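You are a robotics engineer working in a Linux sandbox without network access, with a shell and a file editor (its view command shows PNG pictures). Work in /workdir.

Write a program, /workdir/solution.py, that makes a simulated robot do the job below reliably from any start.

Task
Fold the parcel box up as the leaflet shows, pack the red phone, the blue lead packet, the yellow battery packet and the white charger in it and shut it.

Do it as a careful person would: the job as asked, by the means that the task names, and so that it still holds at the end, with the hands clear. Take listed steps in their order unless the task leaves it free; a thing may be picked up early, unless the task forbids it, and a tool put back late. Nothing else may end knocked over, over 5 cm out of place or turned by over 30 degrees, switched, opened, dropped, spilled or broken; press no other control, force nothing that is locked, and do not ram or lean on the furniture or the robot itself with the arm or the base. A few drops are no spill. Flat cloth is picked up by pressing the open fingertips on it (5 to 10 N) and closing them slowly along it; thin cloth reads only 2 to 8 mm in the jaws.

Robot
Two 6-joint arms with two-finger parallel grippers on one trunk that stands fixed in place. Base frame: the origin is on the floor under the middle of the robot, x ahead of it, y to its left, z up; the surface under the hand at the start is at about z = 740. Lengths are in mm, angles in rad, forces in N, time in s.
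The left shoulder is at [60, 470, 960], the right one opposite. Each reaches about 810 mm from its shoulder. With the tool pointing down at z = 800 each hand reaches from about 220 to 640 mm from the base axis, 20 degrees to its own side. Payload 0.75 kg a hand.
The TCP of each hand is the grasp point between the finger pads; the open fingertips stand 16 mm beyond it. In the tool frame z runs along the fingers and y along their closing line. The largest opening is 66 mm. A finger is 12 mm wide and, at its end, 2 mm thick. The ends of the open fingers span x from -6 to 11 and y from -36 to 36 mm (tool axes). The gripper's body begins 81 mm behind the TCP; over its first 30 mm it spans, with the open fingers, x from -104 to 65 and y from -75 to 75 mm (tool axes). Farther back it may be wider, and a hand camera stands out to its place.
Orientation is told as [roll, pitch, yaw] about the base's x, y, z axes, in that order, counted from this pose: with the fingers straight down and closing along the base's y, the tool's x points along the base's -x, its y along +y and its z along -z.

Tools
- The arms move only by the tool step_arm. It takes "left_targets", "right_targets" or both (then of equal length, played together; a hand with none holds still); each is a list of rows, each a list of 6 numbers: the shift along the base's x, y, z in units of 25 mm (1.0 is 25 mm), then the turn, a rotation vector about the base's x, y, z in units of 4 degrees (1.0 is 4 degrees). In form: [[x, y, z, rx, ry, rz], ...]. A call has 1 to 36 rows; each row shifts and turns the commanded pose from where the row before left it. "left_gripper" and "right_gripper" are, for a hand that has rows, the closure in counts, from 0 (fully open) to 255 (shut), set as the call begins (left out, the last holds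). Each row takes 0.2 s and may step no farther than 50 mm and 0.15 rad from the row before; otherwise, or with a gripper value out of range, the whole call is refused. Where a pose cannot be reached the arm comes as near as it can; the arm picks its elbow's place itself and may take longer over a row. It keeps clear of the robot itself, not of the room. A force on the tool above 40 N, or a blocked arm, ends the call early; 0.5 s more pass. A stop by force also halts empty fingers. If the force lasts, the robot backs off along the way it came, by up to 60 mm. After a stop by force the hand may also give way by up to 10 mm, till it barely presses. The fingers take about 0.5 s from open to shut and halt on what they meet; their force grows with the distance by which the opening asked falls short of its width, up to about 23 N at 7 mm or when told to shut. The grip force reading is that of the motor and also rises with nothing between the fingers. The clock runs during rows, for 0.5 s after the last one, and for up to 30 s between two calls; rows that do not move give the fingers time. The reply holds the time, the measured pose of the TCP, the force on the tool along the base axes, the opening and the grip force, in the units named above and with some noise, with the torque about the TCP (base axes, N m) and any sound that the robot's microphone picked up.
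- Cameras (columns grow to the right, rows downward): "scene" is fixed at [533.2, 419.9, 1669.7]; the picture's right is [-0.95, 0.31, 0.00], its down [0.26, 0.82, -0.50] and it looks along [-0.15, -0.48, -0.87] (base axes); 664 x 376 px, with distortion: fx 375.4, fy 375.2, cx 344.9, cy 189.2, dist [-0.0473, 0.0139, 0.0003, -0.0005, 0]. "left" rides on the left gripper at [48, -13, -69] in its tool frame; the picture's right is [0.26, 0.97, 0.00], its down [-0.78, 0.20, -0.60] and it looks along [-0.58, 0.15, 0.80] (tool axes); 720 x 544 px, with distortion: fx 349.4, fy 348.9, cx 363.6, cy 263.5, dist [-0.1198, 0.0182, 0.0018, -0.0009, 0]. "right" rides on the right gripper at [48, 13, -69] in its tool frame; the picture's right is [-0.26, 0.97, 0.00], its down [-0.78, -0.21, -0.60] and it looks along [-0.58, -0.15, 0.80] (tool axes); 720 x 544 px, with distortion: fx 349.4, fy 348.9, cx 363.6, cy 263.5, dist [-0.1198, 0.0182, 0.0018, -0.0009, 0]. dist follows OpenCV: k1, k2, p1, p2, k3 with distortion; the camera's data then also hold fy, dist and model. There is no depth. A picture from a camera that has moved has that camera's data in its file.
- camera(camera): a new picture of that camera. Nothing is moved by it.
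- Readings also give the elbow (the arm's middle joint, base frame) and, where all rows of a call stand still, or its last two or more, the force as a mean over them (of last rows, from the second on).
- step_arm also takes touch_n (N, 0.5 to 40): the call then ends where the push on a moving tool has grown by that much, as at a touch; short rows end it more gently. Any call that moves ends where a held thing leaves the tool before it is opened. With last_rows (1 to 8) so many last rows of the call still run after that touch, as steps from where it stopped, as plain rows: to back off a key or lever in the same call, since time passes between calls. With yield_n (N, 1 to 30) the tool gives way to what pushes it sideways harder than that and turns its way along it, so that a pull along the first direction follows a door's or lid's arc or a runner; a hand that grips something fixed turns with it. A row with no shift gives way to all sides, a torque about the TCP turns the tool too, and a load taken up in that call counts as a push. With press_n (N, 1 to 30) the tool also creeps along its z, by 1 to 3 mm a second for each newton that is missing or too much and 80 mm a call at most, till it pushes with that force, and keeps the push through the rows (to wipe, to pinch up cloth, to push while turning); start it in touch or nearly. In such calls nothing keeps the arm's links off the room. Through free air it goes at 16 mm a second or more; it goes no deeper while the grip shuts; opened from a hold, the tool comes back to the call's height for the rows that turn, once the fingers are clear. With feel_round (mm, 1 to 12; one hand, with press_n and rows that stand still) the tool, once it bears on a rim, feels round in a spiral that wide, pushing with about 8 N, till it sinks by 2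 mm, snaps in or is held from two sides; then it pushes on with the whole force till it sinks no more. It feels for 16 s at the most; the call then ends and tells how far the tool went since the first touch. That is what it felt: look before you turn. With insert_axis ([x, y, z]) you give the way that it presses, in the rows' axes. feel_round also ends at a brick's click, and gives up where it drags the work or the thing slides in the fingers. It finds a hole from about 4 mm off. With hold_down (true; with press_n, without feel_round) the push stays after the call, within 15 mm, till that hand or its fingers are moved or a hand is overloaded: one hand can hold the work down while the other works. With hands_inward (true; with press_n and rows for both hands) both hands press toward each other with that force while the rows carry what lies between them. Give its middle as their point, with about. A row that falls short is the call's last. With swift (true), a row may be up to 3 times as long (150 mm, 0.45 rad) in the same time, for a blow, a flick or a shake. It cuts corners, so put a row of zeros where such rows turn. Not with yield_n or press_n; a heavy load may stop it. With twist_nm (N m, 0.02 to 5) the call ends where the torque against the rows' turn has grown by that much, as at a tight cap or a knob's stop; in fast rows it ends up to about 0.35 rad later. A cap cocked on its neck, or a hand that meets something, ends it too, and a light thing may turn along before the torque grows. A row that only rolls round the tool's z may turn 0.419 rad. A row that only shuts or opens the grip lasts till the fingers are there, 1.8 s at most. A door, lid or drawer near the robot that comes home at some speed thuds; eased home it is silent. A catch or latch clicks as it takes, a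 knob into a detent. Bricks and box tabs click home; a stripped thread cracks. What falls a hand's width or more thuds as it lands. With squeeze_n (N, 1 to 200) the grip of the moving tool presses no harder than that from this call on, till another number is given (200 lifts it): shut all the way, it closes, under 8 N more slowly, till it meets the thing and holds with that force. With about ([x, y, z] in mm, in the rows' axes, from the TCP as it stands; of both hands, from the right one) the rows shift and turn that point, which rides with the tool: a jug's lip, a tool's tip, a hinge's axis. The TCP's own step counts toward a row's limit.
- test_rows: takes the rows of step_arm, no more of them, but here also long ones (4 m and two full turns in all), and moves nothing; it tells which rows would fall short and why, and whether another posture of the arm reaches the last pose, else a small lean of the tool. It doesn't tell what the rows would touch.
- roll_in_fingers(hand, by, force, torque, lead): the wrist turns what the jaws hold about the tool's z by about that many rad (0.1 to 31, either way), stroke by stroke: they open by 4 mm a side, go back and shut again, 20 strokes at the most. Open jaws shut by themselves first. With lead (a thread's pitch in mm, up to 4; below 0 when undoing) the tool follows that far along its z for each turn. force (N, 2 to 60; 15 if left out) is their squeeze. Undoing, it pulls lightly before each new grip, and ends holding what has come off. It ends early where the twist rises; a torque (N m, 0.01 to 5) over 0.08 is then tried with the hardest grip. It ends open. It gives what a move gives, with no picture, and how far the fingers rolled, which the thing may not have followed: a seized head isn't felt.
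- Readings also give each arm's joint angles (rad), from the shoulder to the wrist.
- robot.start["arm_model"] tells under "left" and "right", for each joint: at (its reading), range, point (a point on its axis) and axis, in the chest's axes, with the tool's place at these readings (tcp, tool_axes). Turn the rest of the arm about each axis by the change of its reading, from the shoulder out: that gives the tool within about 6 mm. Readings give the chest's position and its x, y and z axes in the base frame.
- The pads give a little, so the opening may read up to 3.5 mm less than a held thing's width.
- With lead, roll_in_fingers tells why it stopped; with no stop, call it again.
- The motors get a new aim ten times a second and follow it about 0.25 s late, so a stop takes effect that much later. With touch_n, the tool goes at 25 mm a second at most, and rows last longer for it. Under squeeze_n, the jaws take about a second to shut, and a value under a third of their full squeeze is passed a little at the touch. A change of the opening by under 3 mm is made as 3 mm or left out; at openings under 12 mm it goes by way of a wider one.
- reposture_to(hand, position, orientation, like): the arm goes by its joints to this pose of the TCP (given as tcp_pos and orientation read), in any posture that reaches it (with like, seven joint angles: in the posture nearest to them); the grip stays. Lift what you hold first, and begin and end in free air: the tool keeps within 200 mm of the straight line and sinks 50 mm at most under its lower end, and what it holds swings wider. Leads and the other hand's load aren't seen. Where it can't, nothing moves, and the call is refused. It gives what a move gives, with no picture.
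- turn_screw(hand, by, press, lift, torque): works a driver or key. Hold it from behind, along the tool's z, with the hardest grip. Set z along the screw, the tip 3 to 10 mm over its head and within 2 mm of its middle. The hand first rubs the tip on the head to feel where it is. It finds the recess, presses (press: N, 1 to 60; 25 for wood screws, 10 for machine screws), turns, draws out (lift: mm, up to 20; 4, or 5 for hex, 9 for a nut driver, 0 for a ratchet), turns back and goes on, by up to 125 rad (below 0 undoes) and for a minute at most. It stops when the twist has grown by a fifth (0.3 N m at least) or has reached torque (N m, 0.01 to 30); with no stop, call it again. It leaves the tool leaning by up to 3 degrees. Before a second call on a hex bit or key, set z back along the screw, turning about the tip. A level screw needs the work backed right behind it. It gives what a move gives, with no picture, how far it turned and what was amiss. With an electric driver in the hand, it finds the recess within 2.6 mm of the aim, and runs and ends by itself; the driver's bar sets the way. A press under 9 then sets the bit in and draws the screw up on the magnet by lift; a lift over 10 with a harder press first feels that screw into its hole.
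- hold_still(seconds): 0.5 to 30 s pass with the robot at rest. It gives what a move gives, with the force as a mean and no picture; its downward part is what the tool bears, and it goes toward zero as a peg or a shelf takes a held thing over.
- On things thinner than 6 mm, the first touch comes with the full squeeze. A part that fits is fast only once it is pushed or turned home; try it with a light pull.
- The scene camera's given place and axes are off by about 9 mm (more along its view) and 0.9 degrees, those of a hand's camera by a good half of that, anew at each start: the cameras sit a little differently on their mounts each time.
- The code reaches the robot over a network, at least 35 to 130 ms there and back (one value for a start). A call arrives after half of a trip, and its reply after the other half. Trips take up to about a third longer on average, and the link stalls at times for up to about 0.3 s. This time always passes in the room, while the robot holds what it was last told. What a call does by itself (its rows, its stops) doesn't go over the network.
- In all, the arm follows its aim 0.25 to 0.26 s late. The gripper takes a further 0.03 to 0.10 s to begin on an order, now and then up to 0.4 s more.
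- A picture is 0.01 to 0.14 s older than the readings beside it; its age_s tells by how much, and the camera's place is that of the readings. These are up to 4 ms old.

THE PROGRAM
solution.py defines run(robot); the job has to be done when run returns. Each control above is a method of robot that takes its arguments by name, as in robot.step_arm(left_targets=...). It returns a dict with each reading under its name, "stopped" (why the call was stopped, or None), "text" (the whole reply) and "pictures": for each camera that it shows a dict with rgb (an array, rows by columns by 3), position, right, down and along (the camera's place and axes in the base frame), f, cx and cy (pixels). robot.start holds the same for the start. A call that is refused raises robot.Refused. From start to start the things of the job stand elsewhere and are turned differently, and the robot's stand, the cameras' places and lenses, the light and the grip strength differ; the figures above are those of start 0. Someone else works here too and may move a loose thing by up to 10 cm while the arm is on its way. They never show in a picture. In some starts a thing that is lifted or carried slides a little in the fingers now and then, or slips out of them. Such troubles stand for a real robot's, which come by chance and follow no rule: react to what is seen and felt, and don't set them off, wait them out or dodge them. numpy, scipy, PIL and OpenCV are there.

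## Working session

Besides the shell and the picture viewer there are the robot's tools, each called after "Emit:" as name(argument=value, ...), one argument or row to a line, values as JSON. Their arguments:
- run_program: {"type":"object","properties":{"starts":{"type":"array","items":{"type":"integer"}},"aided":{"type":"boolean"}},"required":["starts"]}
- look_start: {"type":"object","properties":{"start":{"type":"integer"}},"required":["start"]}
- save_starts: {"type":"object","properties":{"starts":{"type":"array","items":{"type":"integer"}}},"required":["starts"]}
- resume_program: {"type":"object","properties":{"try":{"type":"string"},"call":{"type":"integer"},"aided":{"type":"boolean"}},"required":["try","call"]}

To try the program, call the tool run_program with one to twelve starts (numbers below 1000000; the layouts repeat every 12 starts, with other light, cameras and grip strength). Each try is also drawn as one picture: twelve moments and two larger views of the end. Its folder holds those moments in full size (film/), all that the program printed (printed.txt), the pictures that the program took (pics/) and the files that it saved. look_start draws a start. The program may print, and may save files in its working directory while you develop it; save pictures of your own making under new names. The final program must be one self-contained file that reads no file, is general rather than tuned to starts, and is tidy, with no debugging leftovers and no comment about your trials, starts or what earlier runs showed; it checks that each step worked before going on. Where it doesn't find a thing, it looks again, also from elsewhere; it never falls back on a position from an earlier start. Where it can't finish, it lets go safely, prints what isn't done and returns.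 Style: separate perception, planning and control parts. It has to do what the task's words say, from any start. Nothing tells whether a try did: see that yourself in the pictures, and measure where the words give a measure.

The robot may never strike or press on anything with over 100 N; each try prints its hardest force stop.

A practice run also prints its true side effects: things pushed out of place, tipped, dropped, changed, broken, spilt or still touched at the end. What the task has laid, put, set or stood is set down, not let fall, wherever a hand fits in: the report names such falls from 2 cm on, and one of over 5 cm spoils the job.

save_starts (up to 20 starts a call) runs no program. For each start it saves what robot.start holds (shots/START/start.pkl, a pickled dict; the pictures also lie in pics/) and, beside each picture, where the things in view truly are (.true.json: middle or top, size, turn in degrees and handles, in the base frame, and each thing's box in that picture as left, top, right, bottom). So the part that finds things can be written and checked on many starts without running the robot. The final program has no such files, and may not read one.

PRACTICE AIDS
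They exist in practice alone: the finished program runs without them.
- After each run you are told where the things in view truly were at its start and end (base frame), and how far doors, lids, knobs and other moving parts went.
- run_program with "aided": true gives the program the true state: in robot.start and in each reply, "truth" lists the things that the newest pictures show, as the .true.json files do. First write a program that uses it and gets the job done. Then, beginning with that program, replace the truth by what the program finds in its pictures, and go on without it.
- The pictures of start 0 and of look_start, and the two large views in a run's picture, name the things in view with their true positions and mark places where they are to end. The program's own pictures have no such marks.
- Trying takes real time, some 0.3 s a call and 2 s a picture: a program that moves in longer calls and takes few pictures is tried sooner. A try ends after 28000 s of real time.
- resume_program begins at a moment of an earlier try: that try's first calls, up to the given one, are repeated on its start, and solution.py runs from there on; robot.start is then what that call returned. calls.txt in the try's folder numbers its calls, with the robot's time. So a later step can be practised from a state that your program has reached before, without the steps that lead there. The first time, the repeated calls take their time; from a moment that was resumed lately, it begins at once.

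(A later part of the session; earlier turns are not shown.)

```bash
cd /workdir; sed -n 1,420p src/b_perception.py
```

```text
# ======================================================================================
# Perception
# ======================================================================================

ARM = {"left": slice(0, 26), "right": slice(26, 52)}
SPOT, HEIGHT = slice(52, 55), 55
HINGE = {name: 56 + k for k, name in enumerate(HINGES)}
STATE_SIZE = 56 + len(HINGES)


def sample(image, uv):
    return ndimage.map_coordinates(image, [uv[..., 1], uv[..., 0]], order=1, mode="nearest")


def disc(radius):
    return cv2.getStructuringElement(cv2.MORPH_ELLIPSE, (2 * radius + 1, 2 * radius + 1))


def grow(mask, radius):
    return cv2.dilate(mask.astype(np.uint8), disc(radius)) > 0


def shrink(mask, radius):
    return cv2.erode(mask.astype(np.uint8), disc(radius)) > 0


def grey_balance(rgb, gains=None):
    """Channel gains that make the table, the commonest near-grey in a picture, neutral."""
    pixels = cv2.blur(rgb, (5, 5))[::5, ::5].reshape(-1, 3).astype(float) + 1
    pixels = pixels[(pixels.mean(1) > 60) & (pixels.max(1) < 245)]
    tint = np.log(pixels[:, [0, 2]] / pixels[:, [1]])
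    if gains is None:
        counts, xs, ys = np.histogram2d(*tint.T, bins=25, range=[[-0.15, 0.2], [-0.2, 0.15]])
        i, j = np.unravel_index(ndimage.gaussian_filter(counts, 1).argmax(), counts.shape)
        centre = np.array([xs[i], ys[j]])
    else:
        centre = -np.log(gains[[0, 2]])
    for _ in range(3):
        near = np.linalg.norm(tint - centre, axis=1) < 0.04
        if near.mean() > 0.1:
            centre = tint[near].mean(0)
    return np.exp(-np.array([centre[0], 0, centre[1]]))


class View:
    """A hand camera's picture, free of distortion and colour cast, with the posture it was taken in."""

    BORDER = 50

    def __init__(self, side, picture, joints, widths, gains):
        self.side, self.joints, self.widths = side, joints, widths
        axes = np.array([picture["right"], picture["down"], picture["along"]], float).T
        tip = tip_pose(side, joints[side])
        self.mount = Pose(tip.R.T @ (np.array(picture["position"]) - tip.p), tip.R.T @ turn(turn_vector(axes)))
        self.focal = np.array([picture["f"], picture.get("fy", picture["f"])])
        self.centre = np.array([picture["cx"], picture["cy"]]) + self.BORDER
        self.shape = tuple(n + 2 * self.BORDER for n in picture["rgb"].shape[:2])
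        lens = [np.array([[self.focal[0], 0, self.centre[0] - b], [0, self.focal[1], self.centre[1] - b], [0, 0, 1]])
                for b in (self.BORDER, 0)]
        maps = cv2.initUndistortRectifyMap(lens[0], np.array(picture.get("dist", [0.0] * 5)), None, lens[1],
                                           self.shape[::-1], cv2.CV_32FC1)
        rgb = cv2.remap(picture["rgb"].astype("f4"), *maps, cv2.INTER_LINEAR, borderMode=cv2.BORDER_REPLICATE)
        self.framed = cv2.remap(np.ones(picture["rgb"].shape[:2], np.uint8), *maps, cv2.INTER_NEAREST) > 0
        red, green, blue = np.moveaxis(cv2.GaussianBlur(rgb, (0, 0), 0.8) * gains.astype("f4"), 2, 0)
        total = red + green + blue + 12
        self.light = np.log(total)
        self.warm = (red - blue) / total
        self.green = (green - (red + blue) / 2) / total
        self.hidden = ~self.framed

    def camera(self, calibration):
        mount = compose(self.mount, Pose(calibration[CAMERA], turn(calibration[CAMERA_TURN])))
        return compose(tip_pose(self.side, self.joints[self.side], calibration), mount)

    def project(self, camera, points):
        local = (points - camera.p) @ camera.R
        return local[..., :2] / np.maximum(local[..., 2:], 1) * self.focal + self.centre, local[..., 2]

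    def rays(self, camera, uv):
        """The pixels' rays, scaled so that a length along them is a depth."""
        return np.concatenate([(uv - self.centre) / self.focal, np.ones(uv.shape[:-1] + (1,))], -1) @ camera.R.T

    def covered(self, camera, bodies, step=1):
        """The pixels, each step-th of them, that the bodies cover."""
        mask = np.zeros((-(-self.shape[0] // step), -(-self.shape[1] // step)), np.uint8)
        for solid, pose in bodies:
            corners = place(pose, solid.corners)
            uv, depth = self.project(camera, corners)
            if depth.min() < 10:
                cuts = [a + (b - a) * (da - 10) / (da - db) for a, da in zip(corners, depth)
                        for b, db in zip(corners, depth) if da >= 10 > db]
                uv = self.project(camera, np.array([*corners[depth >= 10], *cuts]).reshape(-1, 3))[0]
            if len(uv) > 2:
                cv2.fillConvexPoly(mask, cv2.convexHull((uv * (8 / step)).astype(np.int32)), 1, shift=3)
        return mask > 0

    def shows(self, uv, mask=None):
        """Whether the pixels lie in the picture and clear of the robot (or in the given mask)."""
        u, v = np.rint(uv[..., 0]).astype(int), np.rint(uv[..., 1]).astype(int)
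        inside = (u >= 0) & (v >= 0) & (u < self.shape[1]) & (v < self.shape[0])
        return inside & (~self.hidden if mask is None else mask)[v * inside, u * inside]

    def card(self):
        """+1 where a pixel has the colour of card, -1 where it has not, 0 where it doesn't tell."""
        telling = ~self.hidden & (self.warm < 0.4) & (self.warm > -0.1) & (self.green > -0.05)
        return np.clip((self.warm - 0.09) / 0.04, -1, 1) * telling


Edges = namedtuple("Edges", "points owner edge uv normal depth on_table")


def trace_edges(view, camera, bodies, owners, table):
    """Points on the visible outlines of the bodies numbered in owners; on_table marks those seen against it."""
    eyes = [(camera.p - pose.p) @ pose.R for _, pose in bodies]
    found = []
    for k in owners:
        solid, pose = bodies[k]
        keep = solid.outline(eyes[k])
        points = place(pose, solid.points[keep])
        uv, depth = view.project(camera, points)
        along = view.project(camera, points + 0.5 * solid.tangents[keep] @ pose.R.T)[0] - uv
        inward = view.project(camera, points + 0.01 * (place(pose, solid.corners).mean(0) - points))[0] - uv
        normal = along[:, ::-1] * [1, -1] / (np.linalg.norm(along, axis=1, keepdims=True) + 1e-9)
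        normal *= -np.sign((normal * inward).sum(1, keepdims=True))
        found.append((points, np.full(len(uv), k), 1024 * k + solid.edges[keep], uv, normal, depth))
    points, owner, edge, uv, normal, depth = map(np.concatenate, zip(*found))
    keep = (depth > 30) & view.shows(uv + 3 * normal) & view.shows(uv - 3 * normal)
    points, owner, edge, uv, normal, depth = (a[keep] for a in (points, owner, edge, uv, normal, depth))
    rays = view.rays(camera, np.concatenate([uv + k * normal for k in (-2.5, 1, 5)]))
    nearest = np.min([solid.hit(eye, rays @ pose.R) for (solid, pose), eye in zip(bodies, eyes)], 0)
    inner, outer, farther = nearest.reshape(3, -1)
    clear = np.isinf(outer) & np.isinf(farther)
    keep = (inner > depth - 12) & (clear | (np.minimum(outer, farther) > depth + 8))
    clear &= table.lies_behind(camera.p, rays[2 * len(uv):])
    return Edges(*(a[keep] for a in (points, owner, edge, uv, normal, depth, clear)))


def edge_profiles(view, edges, reach):
    """Offsets along each edge point's normal, and how much of an edge the picture shows at them."""
    offsets = np.arange(-reach - 3, reach + 4)
    across = edges.uv[:, None] + offsets[:, None] * edges.normal[:, None]
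    grid = across + np.arange(-4, 5, 2)[:, None, None, None] * (edges.normal[:, None, ::-1] * [1, -1])
    light, warm = (ndimage.gaussian_filter1d(sample(image, grid), 1.0, axis=2, order=1)
                   for image in (view.light, view.warm))
    against_table = -warm.mean(0) / 0.012
    against_any = 0.6 * np.hypot(light.mean(0) / 0.02, warm.mean(0) / 0.012) + 0.4 * np.abs(light).mean(0) / 0.02
    strength = np.where(edges.on_table[:, None], against_table, against_any)
    return offsets, strength * view.shows(across) * (np.abs(offsets) <= reach)


def best_offsets(offsets, strength, spread):
    """Where each profile peaks, nearer peaks being preferred, and how high."""
    rows = np.arange(len(strength))
    rank = np.sqrt(np.maximum(strength, 0)) * np.exp(-0.5 * (offsets / spread[:, None]) ** 2)
    rank[:, 1:-1] *= (strength[:, 1:-1] >= strength[:, 2:]) & (strength[:, 1:-1] >= strength[:, :-2])
    k = np.clip(rank.argmax(1), 1, len(offsets) - 2)
    a, b, c = strength[rows, k - 1], strength[rows, k], strength[rows, k + 1]
    return offsets[k] + np.clip(0.5 * (a - c) / np.minimum(a - 2 * b + c, -1e-6), -1, 1), b


def climb(score, spot, steps, directions=np.eye(3)):
    """Pattern search for the best spot near the given one."""
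    spot = np.array(spot, float)
    best = score(spot)
    for step in steps:
        moves = np.concatenate([directions, -directions]) * step
        for _ in range(12):
            scores = [score(spot + move) for move in moves]
            if max(scores) <= best:
                break
            best, spot = max(scores), spot + moves[np.argmax(scores)]
    return spot, best


def distinct(candidates, apart, count):
    """The first so many candidates that differ from each earlier one by more than apart in some figure."""
    kept = []
    for candidate in candidates:
        if len(kept) < count and all((np.abs(candidate - other) > apart).any() for other in kept):
            kept.append(candidate)
    return kept


class TableMap:
    """Where the bare table top has been seen, and what has to be taken to stand elsewhere."""

    CELL, LOW, SHAPE = 5.0, np.array([50.0, -800.0]), (170, 320)

    def __init__(self):
        self.height = TABLE
        self.bare = self.inset = None
        self.headroom = np.full(self.SHAPE, 100.0)

    def cells(self):
        xy = self.LOW + self.CELL * np.stack(np.indices(self.SHAPE), -1)
        return np.concatenate([xy, np.full(self.SHAPE + (1,), self.height)], -1)

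    def index(self, points):
        return np.clip(np.rint((points[..., :2] - self.LOW) / self.CELL), 0, np.array(self.SHAPE) - 1).astype(int)

    def at(self, grid, points):
        index = self.index(points)
        return grid[index[..., 0], index[..., 1]]

    def lies_behind(self, eye, rays):
        if self.bare is None:
            return np.ones(rays.shape[:-1], bool)
        reach = (self.height - eye[2]) / np.minimum(rays[..., 2:], -1e-3)
        return self.at(self.bare, eye + reach * rays)

    def under(self, bodies):
        mask = np.zeros(self.SHAPE, np.uint8)
        for solid, pose in bodies:
            corners = (place(pose, solid.corners)[:, 1::-1] - self.LOW[::-1]) / self.CELL
            cv2.fillConvexPoly(mask, cv2.convexHull((corners * 8).astype(np.int32)), 1, shift=3)
        return mask > 0

    def survey(self, sightings, blank, things, height):
        """Spreads out from the blank over all that is smooth and grey in the (view, camera) sightings."""
        self.height = height
        cells, known = self.cells(), self.under(blank)
        patches = []
        for view, camera in sightings:
            uv, depth = view.project(camera, cells)
            seen = view.shows(uv) & (depth > 50) & (np.linalg.norm(cells - camera.p, axis=-1) < 800)
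            labels = ndimage.label(plain_grey(view))[0]
            patches.append(seen * labels[tuple(np.rint(uv[..., ::-1] * seen[..., None]).astype(int).transpose(2, 0, 1))])
        bare = np.zeros(self.SHAPE, bool)
        seeds = grow(known, 3) & ~grow(known, 1)
        for _ in range(4):
            for patch in patches:
                hits, sizes = np.bincount(patch[seeds], minlength=patch.max() + 1), np.bincount(patch.ravel())
                bare |= (patch > 0) & ((hits > 15) & ((hits > 0.15 * sizes) | (hits > 60)))[patch]
            seeds |= shrink(bare, 1)
        filled = shrink(grow(bare | known | grow(self.under(things), 2), 3), 3)
        islands = ndimage.label(filled)[0]
        island = islands == np.bincount(islands[known]).argmax()
        hull = cv2.convexHull(np.argwhere(grow(shrink(island & bare, 6), 6))[:, ::-1].astype(np.int32))
        self.bare = island & (cv2.fillConvexPoly(np.zeros(self.SHAPE, np.uint8), hull, 1) > 0)
        self.inset = (ndimage.distance_transform_edt(self.bare) - ndimage.distance_transform_edt(~self.bare)) * self.CELL
        blocked = ~self.bare & (np.cumsum(shrink(self.bare, 4), 0) > 0) | ~self.bare.any(0) & (cells[..., 0] > 350)
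        self.headroom = (ndimage.distance_transform_edt(~blocked) - ndimage.distance_transform_edt(blocked)) * self.CELL

    def clearance(self, points):
        """How far points are from what stands beyond the bare table, taken to be low at its rim and to rise."""
        beside, above = self.at(self.headroom, points), points[..., 2] - self.height
        return np.maximum(beside, np.maximum((above - 80 + 2 * np.minimum(beside, 0)) / 2.2, above - 300))


def plain_grey(view):
    light = cv2.GaussianBlur(view.light, (0, 0), 1.2)
    slope = np.hypot(*np.gradient(light))
    warm, green = (cv2.GaussianBlur(image, (0, 0), 2) for image in (view.warm, view.green))
    grey = (np.abs(warm - 0.005) < 0.045) & (np.abs(green) < 0.022) & ~view.hidden
    return shrink(grey & (slope < 0.018), 1)


def thing_colour(view, name):
    """+1 where a pixel has the thing's colour, -1 where it has not, 0 where it doesn't tell."""
    if name == "white charger":
        grey = (np.abs(view.warm - 0.01) < 0.08) & (np.abs(view.green) < 0.03) & ~view.hidden
        ground = grey | (view.card() > 0)
        around = [cv2.blur(image.astype("f4"), (151, 151)) for image in (view.light * ground, ground)]
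        excess = view.light - around[0] / np.maximum(around[1], 1e-3)
        evidence = np.where(grey, np.clip((excess - 0.09) / 0.06, -1, 1), -1)
    elif name == "blue lead packet":
        evidence = np.clip((-view.warm - 0.08) / 0.05, -1, 1)
    elif name == "yellow battery packet":
        evidence = np.clip(np.minimum(view.warm - 0.2, view.green - 0.05) / 0.03, -1, 1)
    else:
        faint = ndimage.label(shrink(grow((view.warm > 0.02) & (view.green < -0.022), 2), 2))[0]
        strong = np.bincount(faint[(view.warm > 0.13) & (view.green < -0.08)], minlength=faint.max() + 1)
        evidence = np.where((faint > 0) & (strong > 30)[faint], 1.0, -1.0)
    filled = np.zeros(view.shape, np.uint8)
    blobs = shrink(grow((evidence > 0.3) & ~view.hidden, 2), 2).astype(np.uint8)
    outlines = cv2.findContours(blobs, cv2.RETR_EXTERNAL, cv2.CHAIN_APPROX_SIMPLE)[0]
    for outline in outlines:
        cv2.fillConvexPoly(filled, cv2.convexHull(outline), 1)
    return np.where(filled, 1.0, evidence) * ~view.hidden


class ThingFinder:
    """Matches one thing's shape to its colour in one view."""

    def __init__(self, name, view, camera, height):
        self.name, self.view, self.camera, self.height = name, view, camera, height
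        self.evidence = thing_colour(view, name)
        self.coarse = cv2.blur(self.evidence, (2, 2))[::2, ::2]
        self.sides = np.maximum(self.coarse, 0 if name == "white charger" else -1)

    def masks(self, spot):
        pose = on_table(spot, self.height)
        return [self.view.covered(self.camera, [(solids[self.name], pose)], 2) for solids in (THING_TOPS, THING_SOLIDS)]

    def score(self, spot):
        top, whole = self.masks(spot)
        return self.coarse[top].sum() + 0.6 * self.sides[whole & ~top].sum()

    def quality(self, spot):
        """How well (up to 1) the thing fits there, and how much of its top is in sight."""
        top, whole = self.masks(spot)
        corners = place(on_table(spot, self.height), THING_TOPS[self.name].points)
        uv, depth = self.view.project(self.camera, corners)
        shown = (self.view.shows(uv) & (depth > 50)).mean()
        if shown < 0.3 or top.sum() < 20:
            return 0.0, 0.0
        beside = grow(whole, 5) & ~grow(whole, 1)
        return self.coarse[top & (self.coarse != 0)].mean() - 1.5 * (self.coarse[beside] > 0).mean(), shown

    def refine(self, spot):
        return climb(self.score, spot, [(3, 3, 4), (1, 1, 1.5)])[0]

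    def candidates(self, allowed):
        width, length, tall = THINGS[self.name].size
        labels = ndimage.label(self.evidence > 0.3)[0]
        areas = np.bincount(labels.ravel())
        for blob in np.flatnonzero(areas[1:] > 150) + 1:
            ray = self.view.rays(self.camera, np.argwhere(labels == blob).mean(0)[::-1])
            depth = (self.height + 0.75 * tall - self.camera.p[2]) / min(ray[2], -1e-3)
            middle = self.camera.p + depth * ray
            if 0.15 < areas[blob] * depth ** 2 / (width * length * self.view.focal.prod()) < 3.5 and allowed(middle):
                starts = sorted(([*middle[:2], angle] for angle in range(0, 180, 20)), key=self.score)[-2:]
                yield max((self.refine(climb(self.score, start, [(8, 8, 10)])[0]) for start in starts), key=self.score)


def find_thing(name, sightings, height, allowed):
    """The spot of a thing at this height that the (view, camera) sightings agree on best, or None."""
    finders = [ThingFinder(name, view, camera, height) for view, camera in sightings]
    best, most = None, 0.1
    for finder in finders:
        for spot in finder.candidates(allowed):
            quality, shown = finder.quality(spot)
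            if quality < 0.5:
                continue
            merit = 0.0
            for other in finders:
                if other.quality(spot)[1]:
                    agreement, part = other.quality(other.refine(spot))
                    merit += max(agreement - 0.5, -0.3) * part
            merit *= quality * shown ** 2 * (300 / np.linalg.norm(finder.camera.p - [*spot[:2], height])) ** 0.5
            if merit > most:
                best, most = spot, merit
    return best


# The range of a hinge that has yet to be seen, the angle that the views so far point to, and how strongly.
Guess = namedtuple("Guess", "low high angle credit")


class Belief:
    """A Gaussian estimate of both arms' calibration, the box's place and its hinge angles."""

    def __init__(self):
        self.x = np.zeros(STATE_SIZE)
        self.x[HEIGHT] = TABLE
        self.P = np.diag(np.r_[CALIBRATION_SIGMA, CALIBRATION_SIGMA, 30, 30, 8, 3, [0.3] * len(HINGES)] ** 2)
        self.postures = {}
        self.table = TableMap()
        self.things, self.packed = {}, {}
        self.unsure = {}

    @property
    def spot(self):
        return self.x[SPOT].copy()

    @property
    def frame(self):
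        return on_table(self.x[SPOT], self.x[HEIGHT])

    def calibration(self, side):
        return self.x[ARM[side]]

    def angle(self, hinge):
        return self.x[HINGE[hinge]]

    def angles(self, x=None):
        return dict(zip(HINGES, (self.x if x is None else x)[HEIGHT + 1:]))

    def doubt(self, hinge):
        return np.sqrt(self.P[HINGE[hinge], HINGE[hinge]])

    def box_bodies(self, x=None):
        x = self.x if x is None else x
        poses = panel_poses(self.angles(x), on_table(x[SPOT], x[HEIGHT]))
        return [(PANELS[name].solid, poses[name]) for name in PANELS]

    def thing_bodies(self):
        return [(THING_SOLIDS[name], on_table(spot, self.x[HEIGHT])) for name, spot in self.things.items()]

    def packed_bodies(self, x):
        frame = on_table(x[SPOT], x[HEIGHT])
        return [(THING_SOLIDS[name], compose(frame, on_table(spot, CARD))) for name, spot in self.packed.items()]

    def loosen(self, index, sigma):
        index = np.arange(STATE_SIZE)[index]
        self.P[index, index] += np.square(sigma)

    def expect(self, hinge, angle, sigma):
        """Replaces what is known of a hinge."""
        k = HINGE[hinge]
        self.P[k], self.P[:, k] = 0, 0
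        self.x[k], self.P[k, k] = angle, sigma ** 2

    def suppose(self, ranges):
        """Takes note of the (lowest, likeliest, highest) angles that hinges may have after work on them."""
        for hinge, (low, likely, high) in ranges.items():
            self.expect(hinge, likely, max((high - low) / 4, 2))
            self.unsure.pop(hinge, None)
            if high > low:
                self.unsure[hinge] = Guess(low, high, likely, 0.0)

    def jostle(self):
        """Allows for what a touch of the box may do to it."""
        self.loosen(SPOT, (2.5, 2.5, 0.8))
        self.loosen(slice(HEIGHT + 1, None), np.where(np.abs(self.x[HEIGHT + 1:]) > 5, 1.5, 0.3))

    def mask_robot(self, view, load=None):
        camera = view.camera(self.calibration(view.side))
```

```bash
cd /workdir; sed -n 420,702p src/b_perception.py
```

```text
        camera = view.camera(self.calibration(view.side))
        bodies = {side: hand_bodies(tip_pose(side, view.joints[side], self.calibration(side)), view.widths[side])
                  for side in SIDES}
        held = [(load[0], compose(bodies[view.side][-1][1], load[1]))] if load else []
        own = view.covered(camera, bodies[view.side][:4] + held)
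        other = view.covered(camera, bodies[OTHER[view.side]] + [(DECK, Pose(np.zeros(3), np.eye(3)))])
        black = (view.light < np.log(150)) & (np.abs(view.warm) < 0.08)
        near = grow(own | other, 25)
        view.hidden = grow(own | other | ~view.framed | grow(shrink(black & near, 3), 3), 4)

    def take_in(self, view, load=None):
        """Readies the belief for a new view: what was left of the arm's error fades with the change of posture."""
        q = view.joints[view.side]
        fade = np.exp(-np.linalg.norm((q - self.postures.get(view.side, q)) * [2, 2, 2, 1, 1, 0.5]))
        rest = np.arange(STATE_SIZE)[ARM[view.side]][REST.start:]
        self.x[rest] *= fade
        self.P[rest] *= fade
        self.P[:, rest] *= fade
        self.loosen(rest, CALIBRATION_SIGMA[REST.start:] * np.sqrt(1.02 - fade ** 2))
        self.postures[view.side] = q
        self.mask_robot(view, load)

    def pixel_rates(self, view, x, edges, on_box):
        """How far each edge point moves along its normal, in pixels, for a change of each part of the state."""
        calibration = x[ARM[view.side]]
        camera = view.camera(calibration)
        slope = edges.normal * view.focal
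        local = np.c_[slope, -(edges.normal * (edges.uv - view.centre)).sum(1)] / edges.depth[:, None]
        pull = local @ camera.R.T
        twists = []
        for k, sigma in enumerate(CALIBRATION_SIGMA * 1e-3):
            moved = view.camera(calibration + sigma * np.eye(26)[k])
            twists.append(np.r_[moved.p - camera.p, turn_vector(moved.R @ camera.R.T)] / sigma)
        rates = np.zeros((len(pull), STATE_SIZE))
        rates[:, ARM[view.side]] = -np.c_[pull, np.cross(edges.points - camera.p, pull)] @ np.array(twists).T
        if not on_box:
            rates[:, ARM[view.side]] *= np.isin(np.arange(26), np.arange(CAMERA.start, CAMERA_TURN.stop))
            return rates
        frame = on_table(x[SPOT], x[HEIGHT])
        rates[:, SPOT] = np.c_[pull[:, :2], np.radians(np.cross(edges.points - frame.p, pull)[:, 2])]
        rates[:, HEIGHT] = pull[:, 2]
        poses, names = panel_poses(self.angles(x), frame), np.array(list(PANELS))[edges.owner]
        for name in HINGES:
            hinge, axis = place(poses[name], [PANELS[name].hinge])[0], poses[name].R @ PANELS[name].axis
            rates[:, HINGE[name]] = np.radians(np.cross(edges.points - hinge, pull) @ axis) * np.isin(names, carried_by(name))
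        return rates

    def fit(self, view, measure, start, reaches, on_box=True):
        """The state and covariance that best explain the edges that measure(x, reach) finds."""
        x, P = start.copy(), self.P
        for reach in reaches:
            edges, offsets, strength = measure(x, reach)
            if len(edges.uv) < 4:
                break
            J = self.pixel_rates(view, x, edges, on_box)
            spread = np.clip(2 * np.sqrt(((J @ self.P) * J).sum(1)), 2.5, reach)
            miss, peak = best_offsets(offsets, strength, spread)
            mm = view.focal[0] / edges.depth
            alike = np.unique(edges.edge, return_inverse=True, return_counts=True)
            variance = (0.6 ** 2 + (0.2 * mm) ** 2 + alike[2][alike[1]] * (0.3 * mm) ** 2) * np.where(edges.on_table, 1, 2.5)
            weight = np.clip(peak - 0.7, 0, 1) / variance
            width = np.maximum(0.25 * spread, 0.7 * mm + 0.5)
            origin, residual = x, miss
            for _ in range(4):
                trust = weight / (1 + (residual / width) ** 2) ** (1 if reach > 6 else 2)
                P = np.linalg.solve(np.eye(STATE_SIZE) + self.P @ (J.T * trust) @ J, self.P)
                x = self.x + P @ (J.T * trust) @ (miss + J @ (origin - self.x))
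                residual = miss - J @ (x - origin)
        return x, (P + P.T) / 2

    def fit_fingers(self, view):
        """Places the camera on the hand by the outlines of the open fingers."""
        def measure(x, reach):
            calibration = x[ARM[view.side]]
            tip = tip_pose(view.side, view.joints[view.side], calibration)
            bodies = [(FINGER_ENDS[sign], finger_pose(tip, sign, view.widths[view.side])) for sign in (-1, 1)]
            edges = trace_edges(view, view.camera(calibration), bodies, (0, 1), TableMap())
            edges = Edges(*(a[(edges.points - tip.p) @ tip.R[:, 2] > -32] for a in edges))
            offsets = np.arange(-reach - 3, reach + 4)
            light = sample(view.light, edges.uv[:, None] + offsets[:, None] * edges.normal[:, None])
            dark_within = ndimage.minimum_filter1d(light, 7, axis=1) < np.log(230)
            rise = ndimage.gaussian_filter1d(np.exp(light), 1.0, axis=1, order=1)
            return edges, offsets, dark_within * rise / 12

        view.hidden = ~view.framed
        self.x, self.P = self.fit(view, measure, self.x, (36, 24, 14, 8, 5, 3), on_box=False)
        self.mask_robot(view)

    def fit_box(self, view, start, reaches, ignore=()):
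        owners = [k for k, name in enumerate(PANELS) if name not in ignore]

        def measure(x, reach):
            edges = trace_edges(view, view.camera(x[ARM[view.side]]), self.box_bodies(x), owners, self.table)
            return edges, *edge_profiles(view, edges, reach)

        return self.fit(view, measure, start, reaches)

    def support(self, view, x, names=tuple(PANELS)):
        """For each visible edge point of the panels, how well (0 to 1) the picture bears it out."""
        owners = [k for k, name in enumerate(PANELS) if name in names]
        edges = trace_edges(view, view.camera(x[ARM[view.side]]), self.box_bodies(x), owners, self.table)
        if not len(edges.uv):
            return edges, np.zeros(0)
        offsets, strength = edge_profiles(view, edges, 3)
        return edges, np.clip((strength * np.exp(-0.5 * (offsets / 3) ** 2)).max(1) / 1.5 - 0.33, 0, 1)

    def card_evidence(self, view, step):
        """The view's card colour, thinned out. The floor's colour is much the same, only a little less yellow."""
        card = cv2.blur(view.card(), (step, step))[::step, ::step]
        if self.table.bare is None:
            yellow = cv2.blur(view.green, (15, 15))[::step, ::step]
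            return np.minimum(card, card * np.clip((yellow - 0.002) / 0.004, 0, 1) + (card < 0))
        uv = np.stack(np.meshgrid(np.arange(0, view.shape[1], step), np.arange(0, view.shape[0], step)), -1)
        camera = view.camera(self.calibration(view.side))
        return np.where(self.table.lies_behind(camera.p, view.rays(camera, uv)), card, np.minimum(card, 0.3 * card))

    def misfit(self, view, x):
        """The share of the box's area in the picture on which picture and state clearly disagree, at its outline."""
        camera = view.camera(x[ARM[view.side]])
        card = self.card_evidence(view, 4) * ~grow(view.covered(camera, self.packed_bodies(x) + self.thing_bodies(), 4), 3)
        model = view.covered(camera, self.box_bodies(x), 4)
        wrong = shrink(model & (card < -0.5) | ~model & (card > 0.5) & (self.table.bare is not None), 1)
        patches, outline = ndimage.label(wrong)[0], grow(model, 2) & ~shrink(model, 2)
        return (wrong & np.isin(patches, patches[outline])).sum() / max((model & (card != 0)).sum(), 500)

    def search_spots(self, views, shifts, turns, count):
        """The distinct spots, of all the shifts and turns, at which the box best covers the card in the views."""
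        evidence = [(view, view.camera(self.calibration(view.side)), self.card_evidence(view, 8)) for view in views]
        poses = panel_poses(self.angles())
        bodies = [(PANELS[name].solid, poses[name]) for name in PANELS]

        def score(spot):
            frame, total = on_table(spot, self.x[HEIGHT]), 0
            for view, camera, card in evidence:
                mask = view.covered(Pose((camera.p - frame.p) @ frame.R, frame.R.T @ camera.R), bodies, 8)
                total += card[mask].sum() - 0.7 * np.maximum(card[grow(mask, 4) & ~mask], 0).sum()
            return total

        spots = sorted((self.spot + spot for spot in itertools.product(shifts, shifts, turns)), key=score, reverse=True)
        peaks = [climb(score, spot, [(20, 20, 8), (8, 8, 3), (3, 3, 1)]) for spot in distinct(spots[:150], (65, 65, 25), 3 * count)]
        return distinct([spot for spot, _ in sorted(peaks, key=lambda peak: -peak[1])], (28, 28, 15), count)

    def hinge_scorer(self, view, x, hinges, names):
        """A function that tells how well angles of these hinges agree with the named panels' edges and with the card."""
        index, (low, high) = [HINGE[hinge] for hinge in hinges], np.array([self.unsure[hinge][:2] for hinge in hinges]).T
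        camera, card, trial = view.camera(x[ARM[view.side]]), self.card_evidence(view, 3), x.copy()

        @functools.cache
        def score(*angles):
            trial[index], surprise = angles, angles - self.x[index]
            if (angles < low - 0.01).any() or (angles > high + 0.01).any():
                return -np.inf
            return ((self.support(view, trial, names)[1] - 0.45).sum()
                    + card[view.covered(camera, self.box_bodies(trial), 3)].sum() / 40
                    + (1.5 * np.exp(-0.5 * (surprise / 7) ** 2) - 0.5 * (surprise / 30) ** 2).sum())

        return lambda angles: score(*np.round(angles, 2))

    def search_hinges(self, view, x, hinges):
        """The state with the angles of linked hinges that the view bears out best, and by how much each beats distant ones."""
        index, (low, high) = [HINGE[hinge] for hinge in hinges], np.array([self.unsure[hinge][:2] for hinge in hinges]).T
        names = {name for hinge in hinges for name in carried_by(hinge)}
        others = {name for hinge in self.unsure for name in carried_by(hinge)} - names
        score = self.hinge_scorer(view, x, hinges, names)
        each = (len(hinges) * 90 / np.prod(high - low)) ** (1 / len(hinges))
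        grid = itertools.product(*(np.linspace(a, b, int((b - a) * min(each, 0.4)) + 2) for a, b in zip(low, high)))
        grid = sorted(map(np.array, grid), key=score, reverse=True)
        moves = np.linalg.inv([[other in carried_by(hinge) for other in hinges] for hinge in hinges])
        starts = [np.clip(self.x[index], low, high), *grid[:len(hinges) + 1], *distinct(grid, 9, 3)]
        peaks = sorted((climb(score, start, (4, 2, 1), moves)[0] for start in starts), key=score, reverse=True)
        rivals = []
        for angles in distinct([*peaks[:1], starts[0], *peaks[1:]], 4, 4):
            fitted = x.copy()
            fitted[index] = angles
            fitted = self.fit_box(view, fitted, (8, 5, 3), others)[0]
            fitted[index] = np.clip(fitted[index], low, high)
            rivals.append((self.hinge_scorer(view, fitted, hinges, set(PANELS) - others)(fitted[index]), fitted))
        top, best = max(rivals, key=lambda rival: rival[0])
        near = self.hinge_scorer(view, best, hinges, names)
        nudged = [best[index] + 10 * move for move in np.concatenate([np.eye(len(hinges)), moves, -np.eye(len(hinges)), -moves])]
        leads = [(top - merit, fitted[index]) for merit, fitted in rivals]
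        leads += [(near(best[index]) - near(angles), angles) for angles in nudged + distinct(grid, 9, 6)]
        return best, [min(9, *(lead for lead, angles in leads if abs(angles[k] - best[i]) > 9)) for k, i in enumerate(index)]

    def settle_hinges(self, view, x):
        """The state with the unsure hinges as the view suggests, and the guesses for those that remain unsure."""
        guesses, settled = {}, []
        for root in (name for name in HINGES if PANELS[name].parent == "base"):
            hinges = [name for name in carried_by(root) if name in self.unsure]
            if hinges:
                x, leads = self.search_hinges(view, x, hinges)
                for hinge, lead in zip(hinges, leads):
                    guess, angle = self.unsure[hinge], x[HINGE[hinge]]
                    credit = lead + guess.credit * (1 if abs(angle - guess.angle) < 9 else -1)
                    if credit > 2.5:
                        settled.append(hinge)
                    else:
                        guesses[hinge] = guess._replace(angle=angle if credit > 0 else guess.angle, credit=abs(credit))
        for hinge in settled:
            self.expect(hinge, x[HINGE[hinge]], 4)
        return x, guesses

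    def update(self, view, search=False):
        """Corrects the belief by a view; returns how many edge points bear the result out, none if it fits badly.

        With search, a box that isn't where it was expected is looked for round about."""
        saved = self.x.copy(), self.P.copy()
        for lost in (False, True)[:1 + search]:
            if lost:
                self.x[SPOT] = self.search_spots([view], (-80, -40, 0, 40, 80), (-16, 0, 16), 1)[0]
                self.loosen(SPOT, (15, 15, 5))
            x, guesses, reaches = self.x, {}, (28, 18, 11, 7, 4, 3)
            if self.unsure:
                x = self.fit_box(view, x, (24, 14, 8, 5), [name for hinge in self.unsure for name in carried_by(hinge)])[0]
                (x, guesses), reaches = self.settle_hinges(view, x), (8, 5, 4, 3)
            loose = [name for hinge in guesses for name in carried_by(hinge)]
            x, P = self.fit_box(view, x, reaches, loose)
            edges, borne = self.support(view, x, [name for name in PANELS if name not in loose])
            outline = borne[edges.on_table]
            if (self.misfit(view, x) < (0.15 if loose else 0.04) and outline.sum() + 2 > 0.7 * len(outline)
                    and borne.sum() >= 30 * lost):
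                self.x, self.P, self.unsure = x, P, guesses
                return borne.sum()
            self.x, self.P = saved[0].copy(), saved[1].copy()
        return 0

    def find_blank(self, views):
        """Looks for the flat blank anywhere before the robot; returns how many edge points bear it out."""
        self.x[SPOT] = 420, -60, 180
        for view in views:
            self.mask_robot(view)
        prior, results = (self.x.copy(), self.P.copy()), []

        def go_through(x, P, count):
            self.x, self.P, self.postures, total = x.copy(), P.copy(), {}, 0
            shown = [len(self.support(view, x)[1]) for view in views]
            for k in np.argsort(shown)[::-1][:count]:
                if shown[k] > 15:
                    self.take_in(views[k])
                    total += self.update(views[k], True)
            return total, self.x, self.P

        richest = sorted(views, key=lambda view: (view.card() > 0).sum())[-4:]
        for spot in self.search_spots(richest, range(-180, 181, 60), range(-180, 180, 20), 3):
            prior[0][SPOT] = spot
            results.append(go_through(*prior, 4))
        x = max(results, key=lambda result: result[0])[1]
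        return go_through(x, prior[1] * 0.5, len(views))[0]

    def sightings(self, views):
        for view in views:
            self.mask_robot(view)
        return [(view, view.camera(self.calibration(view.side))) for view in views]

    def map_table(self, views):
        self.table.survey(self.sightings(views), self.box_bodies(), self.thing_bodies(), self.x[HEIGHT])

    def find_on_table(self, name, views):
        """Looks for a thing on the table, beside the box and the other things; returns whether it was seen."""
        others = [body for other, body in zip(self.things, self.thing_bodies()) if other != name] + self.box_bodies()[:1]

        def allowed(point):
            free = all(solid.distance((point * [1, 1, 0] + [0, 0, pose.p[2]] - pose.p) @ pose.R) > 8 for solid, pose in others)
            return free and self.table.at(self.table.inset, point) > -50

        spot = find_thing(name, self.sightings(views), self.x[HEIGHT], allowed)
        if spot is not None:
            before = self.things.get(name, spot)[2]
            self.things[name] = np.r_[spot[:2], before + wrap(2 * (spot[2] - before)) / 2]
        return spot is not None

    def find_in_box(self, name, views):
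        """Looks for a thing on the floor of the box; returns whether it was seen."""
        frame = self.frame

        def allowed(point):
            return (np.abs((point - frame.p) @ frame.R)[:2] < (SIDE_X, BACK_Y)).all()

        spot = find_thing(name, self.sightings(views), self.x[HEIGHT] + CARD, allowed)
        if spot is not None:
            self.packed[name] = np.r_[(spot[:2] - frame.p[:2]) @ frame.R[:2, :2], spot[2] - self.spot[2]]
            self.things.pop(name, None)
        return spot is not None
```

```bash
cd /workdir; cat dev/hook.py; cat dev/build.py; cat dev/relook.py; ls runs | tail -30
```

```text
import pickle, time, zlib, traceback, os
np.set_printoptions(precision=0, suppress=True, linewidth=250)
def short(k): return ''.join(w[0] for w in k.split()) if ' ' in k else k
class Proxy:
    def __init__(s, robot, n=0): s.r=robot; s.start=robot.start; s.Refused=robot.Refused; s.n=n; s.truth={}; s.last=robot.start; s.note(robot.start)
    def note(s, r):
        if r.get('truth'): s.truth={t['name'].replace('parcel box ','').replace('lid wing','wing').replace('lid flap','flap'):t for t in r['truth']}
    def __getattr__(s, name):
        def call(**k):
            r=getattr(s.r,name)(**k); s.n+=1; s.last=r; s.note(r)
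            with open('texts.txt','a') as f: print(f'#{s.n}',name,{a:(np.round(np.sum(v,0)*([25]*3+[4]*3)).tolist(),len(v)) if 'targets' in a else v for a,v in k.items()},'|',r['text'].split('truth')[0].replace('\n',' | '),file=f)
            extra=[l for l in r['text'].split('\n') if l.startswith('heard') or 'short by' in l]
            if r['stopped'] or extra: LOG(f"#{s.n} ! {(r['stopped'] or '')[:90]} {str(extra).replace('hand out of reach, approached as far as the arm can:','')}")
            return r
        return call
def LOG(*a):
    with open('log.txt','a') as f: print(*a,file=f)
def dev_run(robot, resume=None, stop=None, fix=False, most=4, calls=600):
    P=Proxy(robot); job=Job(P); first=0; looks=[]; T0=time.time()
    if resume:
        first=resume[1]; P.n,state=pickle.loads(zlib.decompress(open(f'/workdir/runs/{resume[0]}/task{first}.z','rb').read()))
        for obj,d in zip((job.rig,job.belief,job.belief.table,job.hands),state): vars(obj).update(d)
    b,h,rig=job.belief,job.hands,job.rig; n0=P.n
    for k,g in b.unsure.items():
        if len(g)==2: b.unsure[k]=Guess(*g,b.angle(k),0.)
    def state(): return [{k:v for k,v in vars(o).items() if k not in('robot','rig','belief','planner','table') and not callable(v)} for o in (rig,b,b.table,h)]
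    def errs():
        T=P.truth; o=''
        if 'parcel box' in T: t=T['parcel box']; o=f"d{np.r_[b.spot[:2]-t['centre'][:2],wrap(b.spot[2]-t['yaw'])]} "
        return o+' '.join(f"{short(k)}={T[k]['now']:.0f}"+(f"({b.angle(k):.0f}{'?'*(k in b.unsure)})" if abs(b.angle(k)-T[k]['now'])>2.5 or k in b.unsure else '') for k in HINGES if k in T and (abs(T[k]['now'])>2 or abs(b.angle(k))>2))
    view0=rig.view
    def view(side,reply=None):
        v=view0(side,reply)
        looks.append(dict(n=P.n,side=side,joints=v.joints,widths=v.widths,gains=rig.gains[side],truth=P.truth,load=h.loads[side],belief=pickle.dumps({k:v for k,v in vars(b).items() if k!='table' and not callable(v)})))
        return v
    rig.view=view; obs0=h.observe
    def observe(side,search=False):
        t=time.process_time(); v,ok=obs0(side,search); LOG(f"#{P.n} look {side[0]} {'ok' if ok else 'BAD'} {errs()}"+(f' t{time.process_time()-t:.0f}' if time.process_time()-t>4 else ''))
        if fix:
            for k in HINGES:
                if k in P.truth and k not in b.unsure and abs(P.truth[k]['now']-b.angle(k))>6 and b.doubt(k)>0: b.expect(k,P.truth[k]['now'],3); LOG('   FIXED',k)
            h.angles.update(b.angles())
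        return v,ok
    h.observe=observe; fol0=h.follow
    def follow(side,aims,*a,**k):
        try: fol0(side,aims,*a,**k)
        finally: f=b.frame; arm=rig.arms[side]; tip=h.tip(side); LOG(f"#{P.n}   {side[0]} {(tip.p-f.p)@f.R} e{(tip.p-aims[-1].p)@f.R} F{np.array(P.last[side+'_ft_force'])@f.R} ff{aims[-1].force@f.R} w{arm.width:.0f} g{P.last[side+'_grasp_force']:.0f}")
    h.follow=follow
    def traced(obj,name,say):
        f0=getattr(obj,name)
        def f(*a):
            r=f0(*a); LOG(f'#{P.n} {name}',say(r,*a)); return r
        setattr(obj,name,f)
    def thing(r,name,views):
        t=P.truth.get(name); s=b.things.get(name)
        return name,r,s,b.packed.get(name),t and (t['centre'],t['yaw'],t['tilt'])
    traced(b,'find_on_table',thing); traced(b,'find_in_box',thing)
    traced(h,'drag',lambda r,holds,way:f"{[tuple(x[:7]) for x in holds]} {way[0]} {way[-1]} got {b.spot}"); traced(h,'hold',lambda r,*holds:f'{[tuple(x[:7]) for x in holds]} {b.spot}')
    rec0=job.recover
    troubles=[]
    def recover(t,*a):
        LOG(f'#{P.n} TROUBLE',t); troubles.append(t)
        if len(troubles)>most or P.n-n0>calls: raise RuntimeError('too much trouble')
        return rec0(t,*a)
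    job.recover=recover; marks=[]
    try:
        for k,(name,f) in list(enumerate(job.tasks()))[first:stop]:
            open(f'task{k}.z','wb').write(zlib.compress(pickle.dumps((P.n,state())))); LOG(f'== {k} {name} #{P.n} t{time.time()-T0:.0f}'); marks.append(k)
            f()
        print('DONE')
    except Exception as e:
        print('FAILED in',marks[-1],repr(e)); LOG('FAILED',traceback.format_exc())
    try:
        open(f'task{marks[-1]+1}.z','wb').write(zlib.compress(pickle.dumps((P.n,state())))); LOG(f'== end #{P.n} t{time.time()-T0:.0f}')
        job.let_go()
        for side in SIDES: h.park(side)
    except Exception as e: print('let go',repr(e))
    pickle.dump(looks,open('looks.pkl','wb'))
"""build.py final | build.py dev 'resume=(run,task),stop=N,fix=False'"""
import glob,sys
src=''.join(open(f).read() for f in sorted(glob.glob('/workdir/src/*.py')))
if sys.argv[1]=='final': open('/workdir/solution.py','w').write(src)
else:
    src+='\n'+open('/workdir/dev/hook.py').read()
    open('/workdir/solution.py','w').write(f"import sys,types\nSRC={src!r}\ndef run(robot):\n    m=sys.modules['prog']=types.ModuleType('prog'); import linecache; linecache.cache['prog']=(0,None,SRC.splitlines(True),'prog'); exec(compile(SRC,'prog','exec'),m.__dict__); m.dev_run(robot,{' '.join(sys.argv[2:])})\n")
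"""replays logged looks: relook.py RUN_startS [n,n,...|u|all] [draw]"""
exec(open('/workdir/dev/lib.py').read())
import types,json,zlib,os
m=sys.modules['prog']=types.ModuleType('prog'); m.__dict__.update(globals())
def short(k): return ''.join(w[0] for w in k.split()) if ' ' in k else k
def load(run):
    d=f'/workdir/runs/{run}'; L=pickle.load(open(d+'/looks.pkl','rb'))
    f=sorted(glob.glob(d+'/task*.z'),key=os.path.getmtime)[-1]; table=pickle.loads(zlib.decompress(open(f,'rb').read()))[1][2]
    pics=sorted(glob.glob(d+'/pics/*.png')); pics=[p for p in pics if 'scene' not in p]
    for l,f in zip(L[::-1],pics[::-1]): l['file']=f[:-3]+'json'; assert l['side'] in f
    return d,L,table
def look_of(d,l,table):
    cands=[l['file']]
    pic=json.load(open(cands[0])); pic['rgb']=cv2.imread(cands[0][:-4]+'png')[:,:,::-1].copy()
    v=View(l['side'],pic,l['joints'],l['widths'],l['gains']); b=Belief(); vars(b).update(pickle.loads(l['belief'])); vars(b.table).update(table)
    for k,g in b.unsure.items():
        if len(g)==2: b.unsure[k]=Guess(*g,b.angle(k),0.)
    return v,b
OFF={}
def report(b,T,keys): return ' '.join(f"{short(k)}={T[k]['now'] if k in T else np.nan:.0f}({b.angle(k):.0f}"+(f"?{b.unsure[k].angle:.0f}:{b.unsure[k].credit:.1f}" if k in b.unsure else '')+')' for k in keys)
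if __name__=='__main__':
    d,L,table=load(sys.argv[1]); sel=sys.argv[2]; ims=[]
    for l in L:
        if sel not in('u','all') and l['n'] not in eval(sel+','): continue
        if sel=='u' and not pickle.loads(l['belief'])['unsure'] or l['n']<15: continue
        v,b=look_of(d,l,table)
        if v is None: print(l['n'],'no picture'); continue
        keys=list(b.unsure); t=time.process_time(); b.take_in(v,l['load']); r=b.update(v); T=l['truth']
        keys+=[k for k in HINGES if k in T and k not in keys and abs(T[k]['now']-b.angle(k))>4]
        print(l['n'],l['side'][0],f'{r:.0f}',report(b,T,keys),f't{time.process_time()-t:.1f}',flush=True)
        if len(sys.argv)>3: ims.append(draw(b,v,tag=str(l['n'])))
    if ims: sheet(ims,min(3,len(ims)))
054_start9
055_start7
056_start7
057_start7
058_start0
058_start1
058_start10
058_start11
058_start2
058_start3
058_start4
058_start5
058_start6
058_start7
058_start8
058_start9
059_start9
060_start1
061_start1
062_start9
063_start0
063_start1
063_start11
063_start3
063_start8
063_start9
064_start0
065_start0
066_start8
067_start8
```

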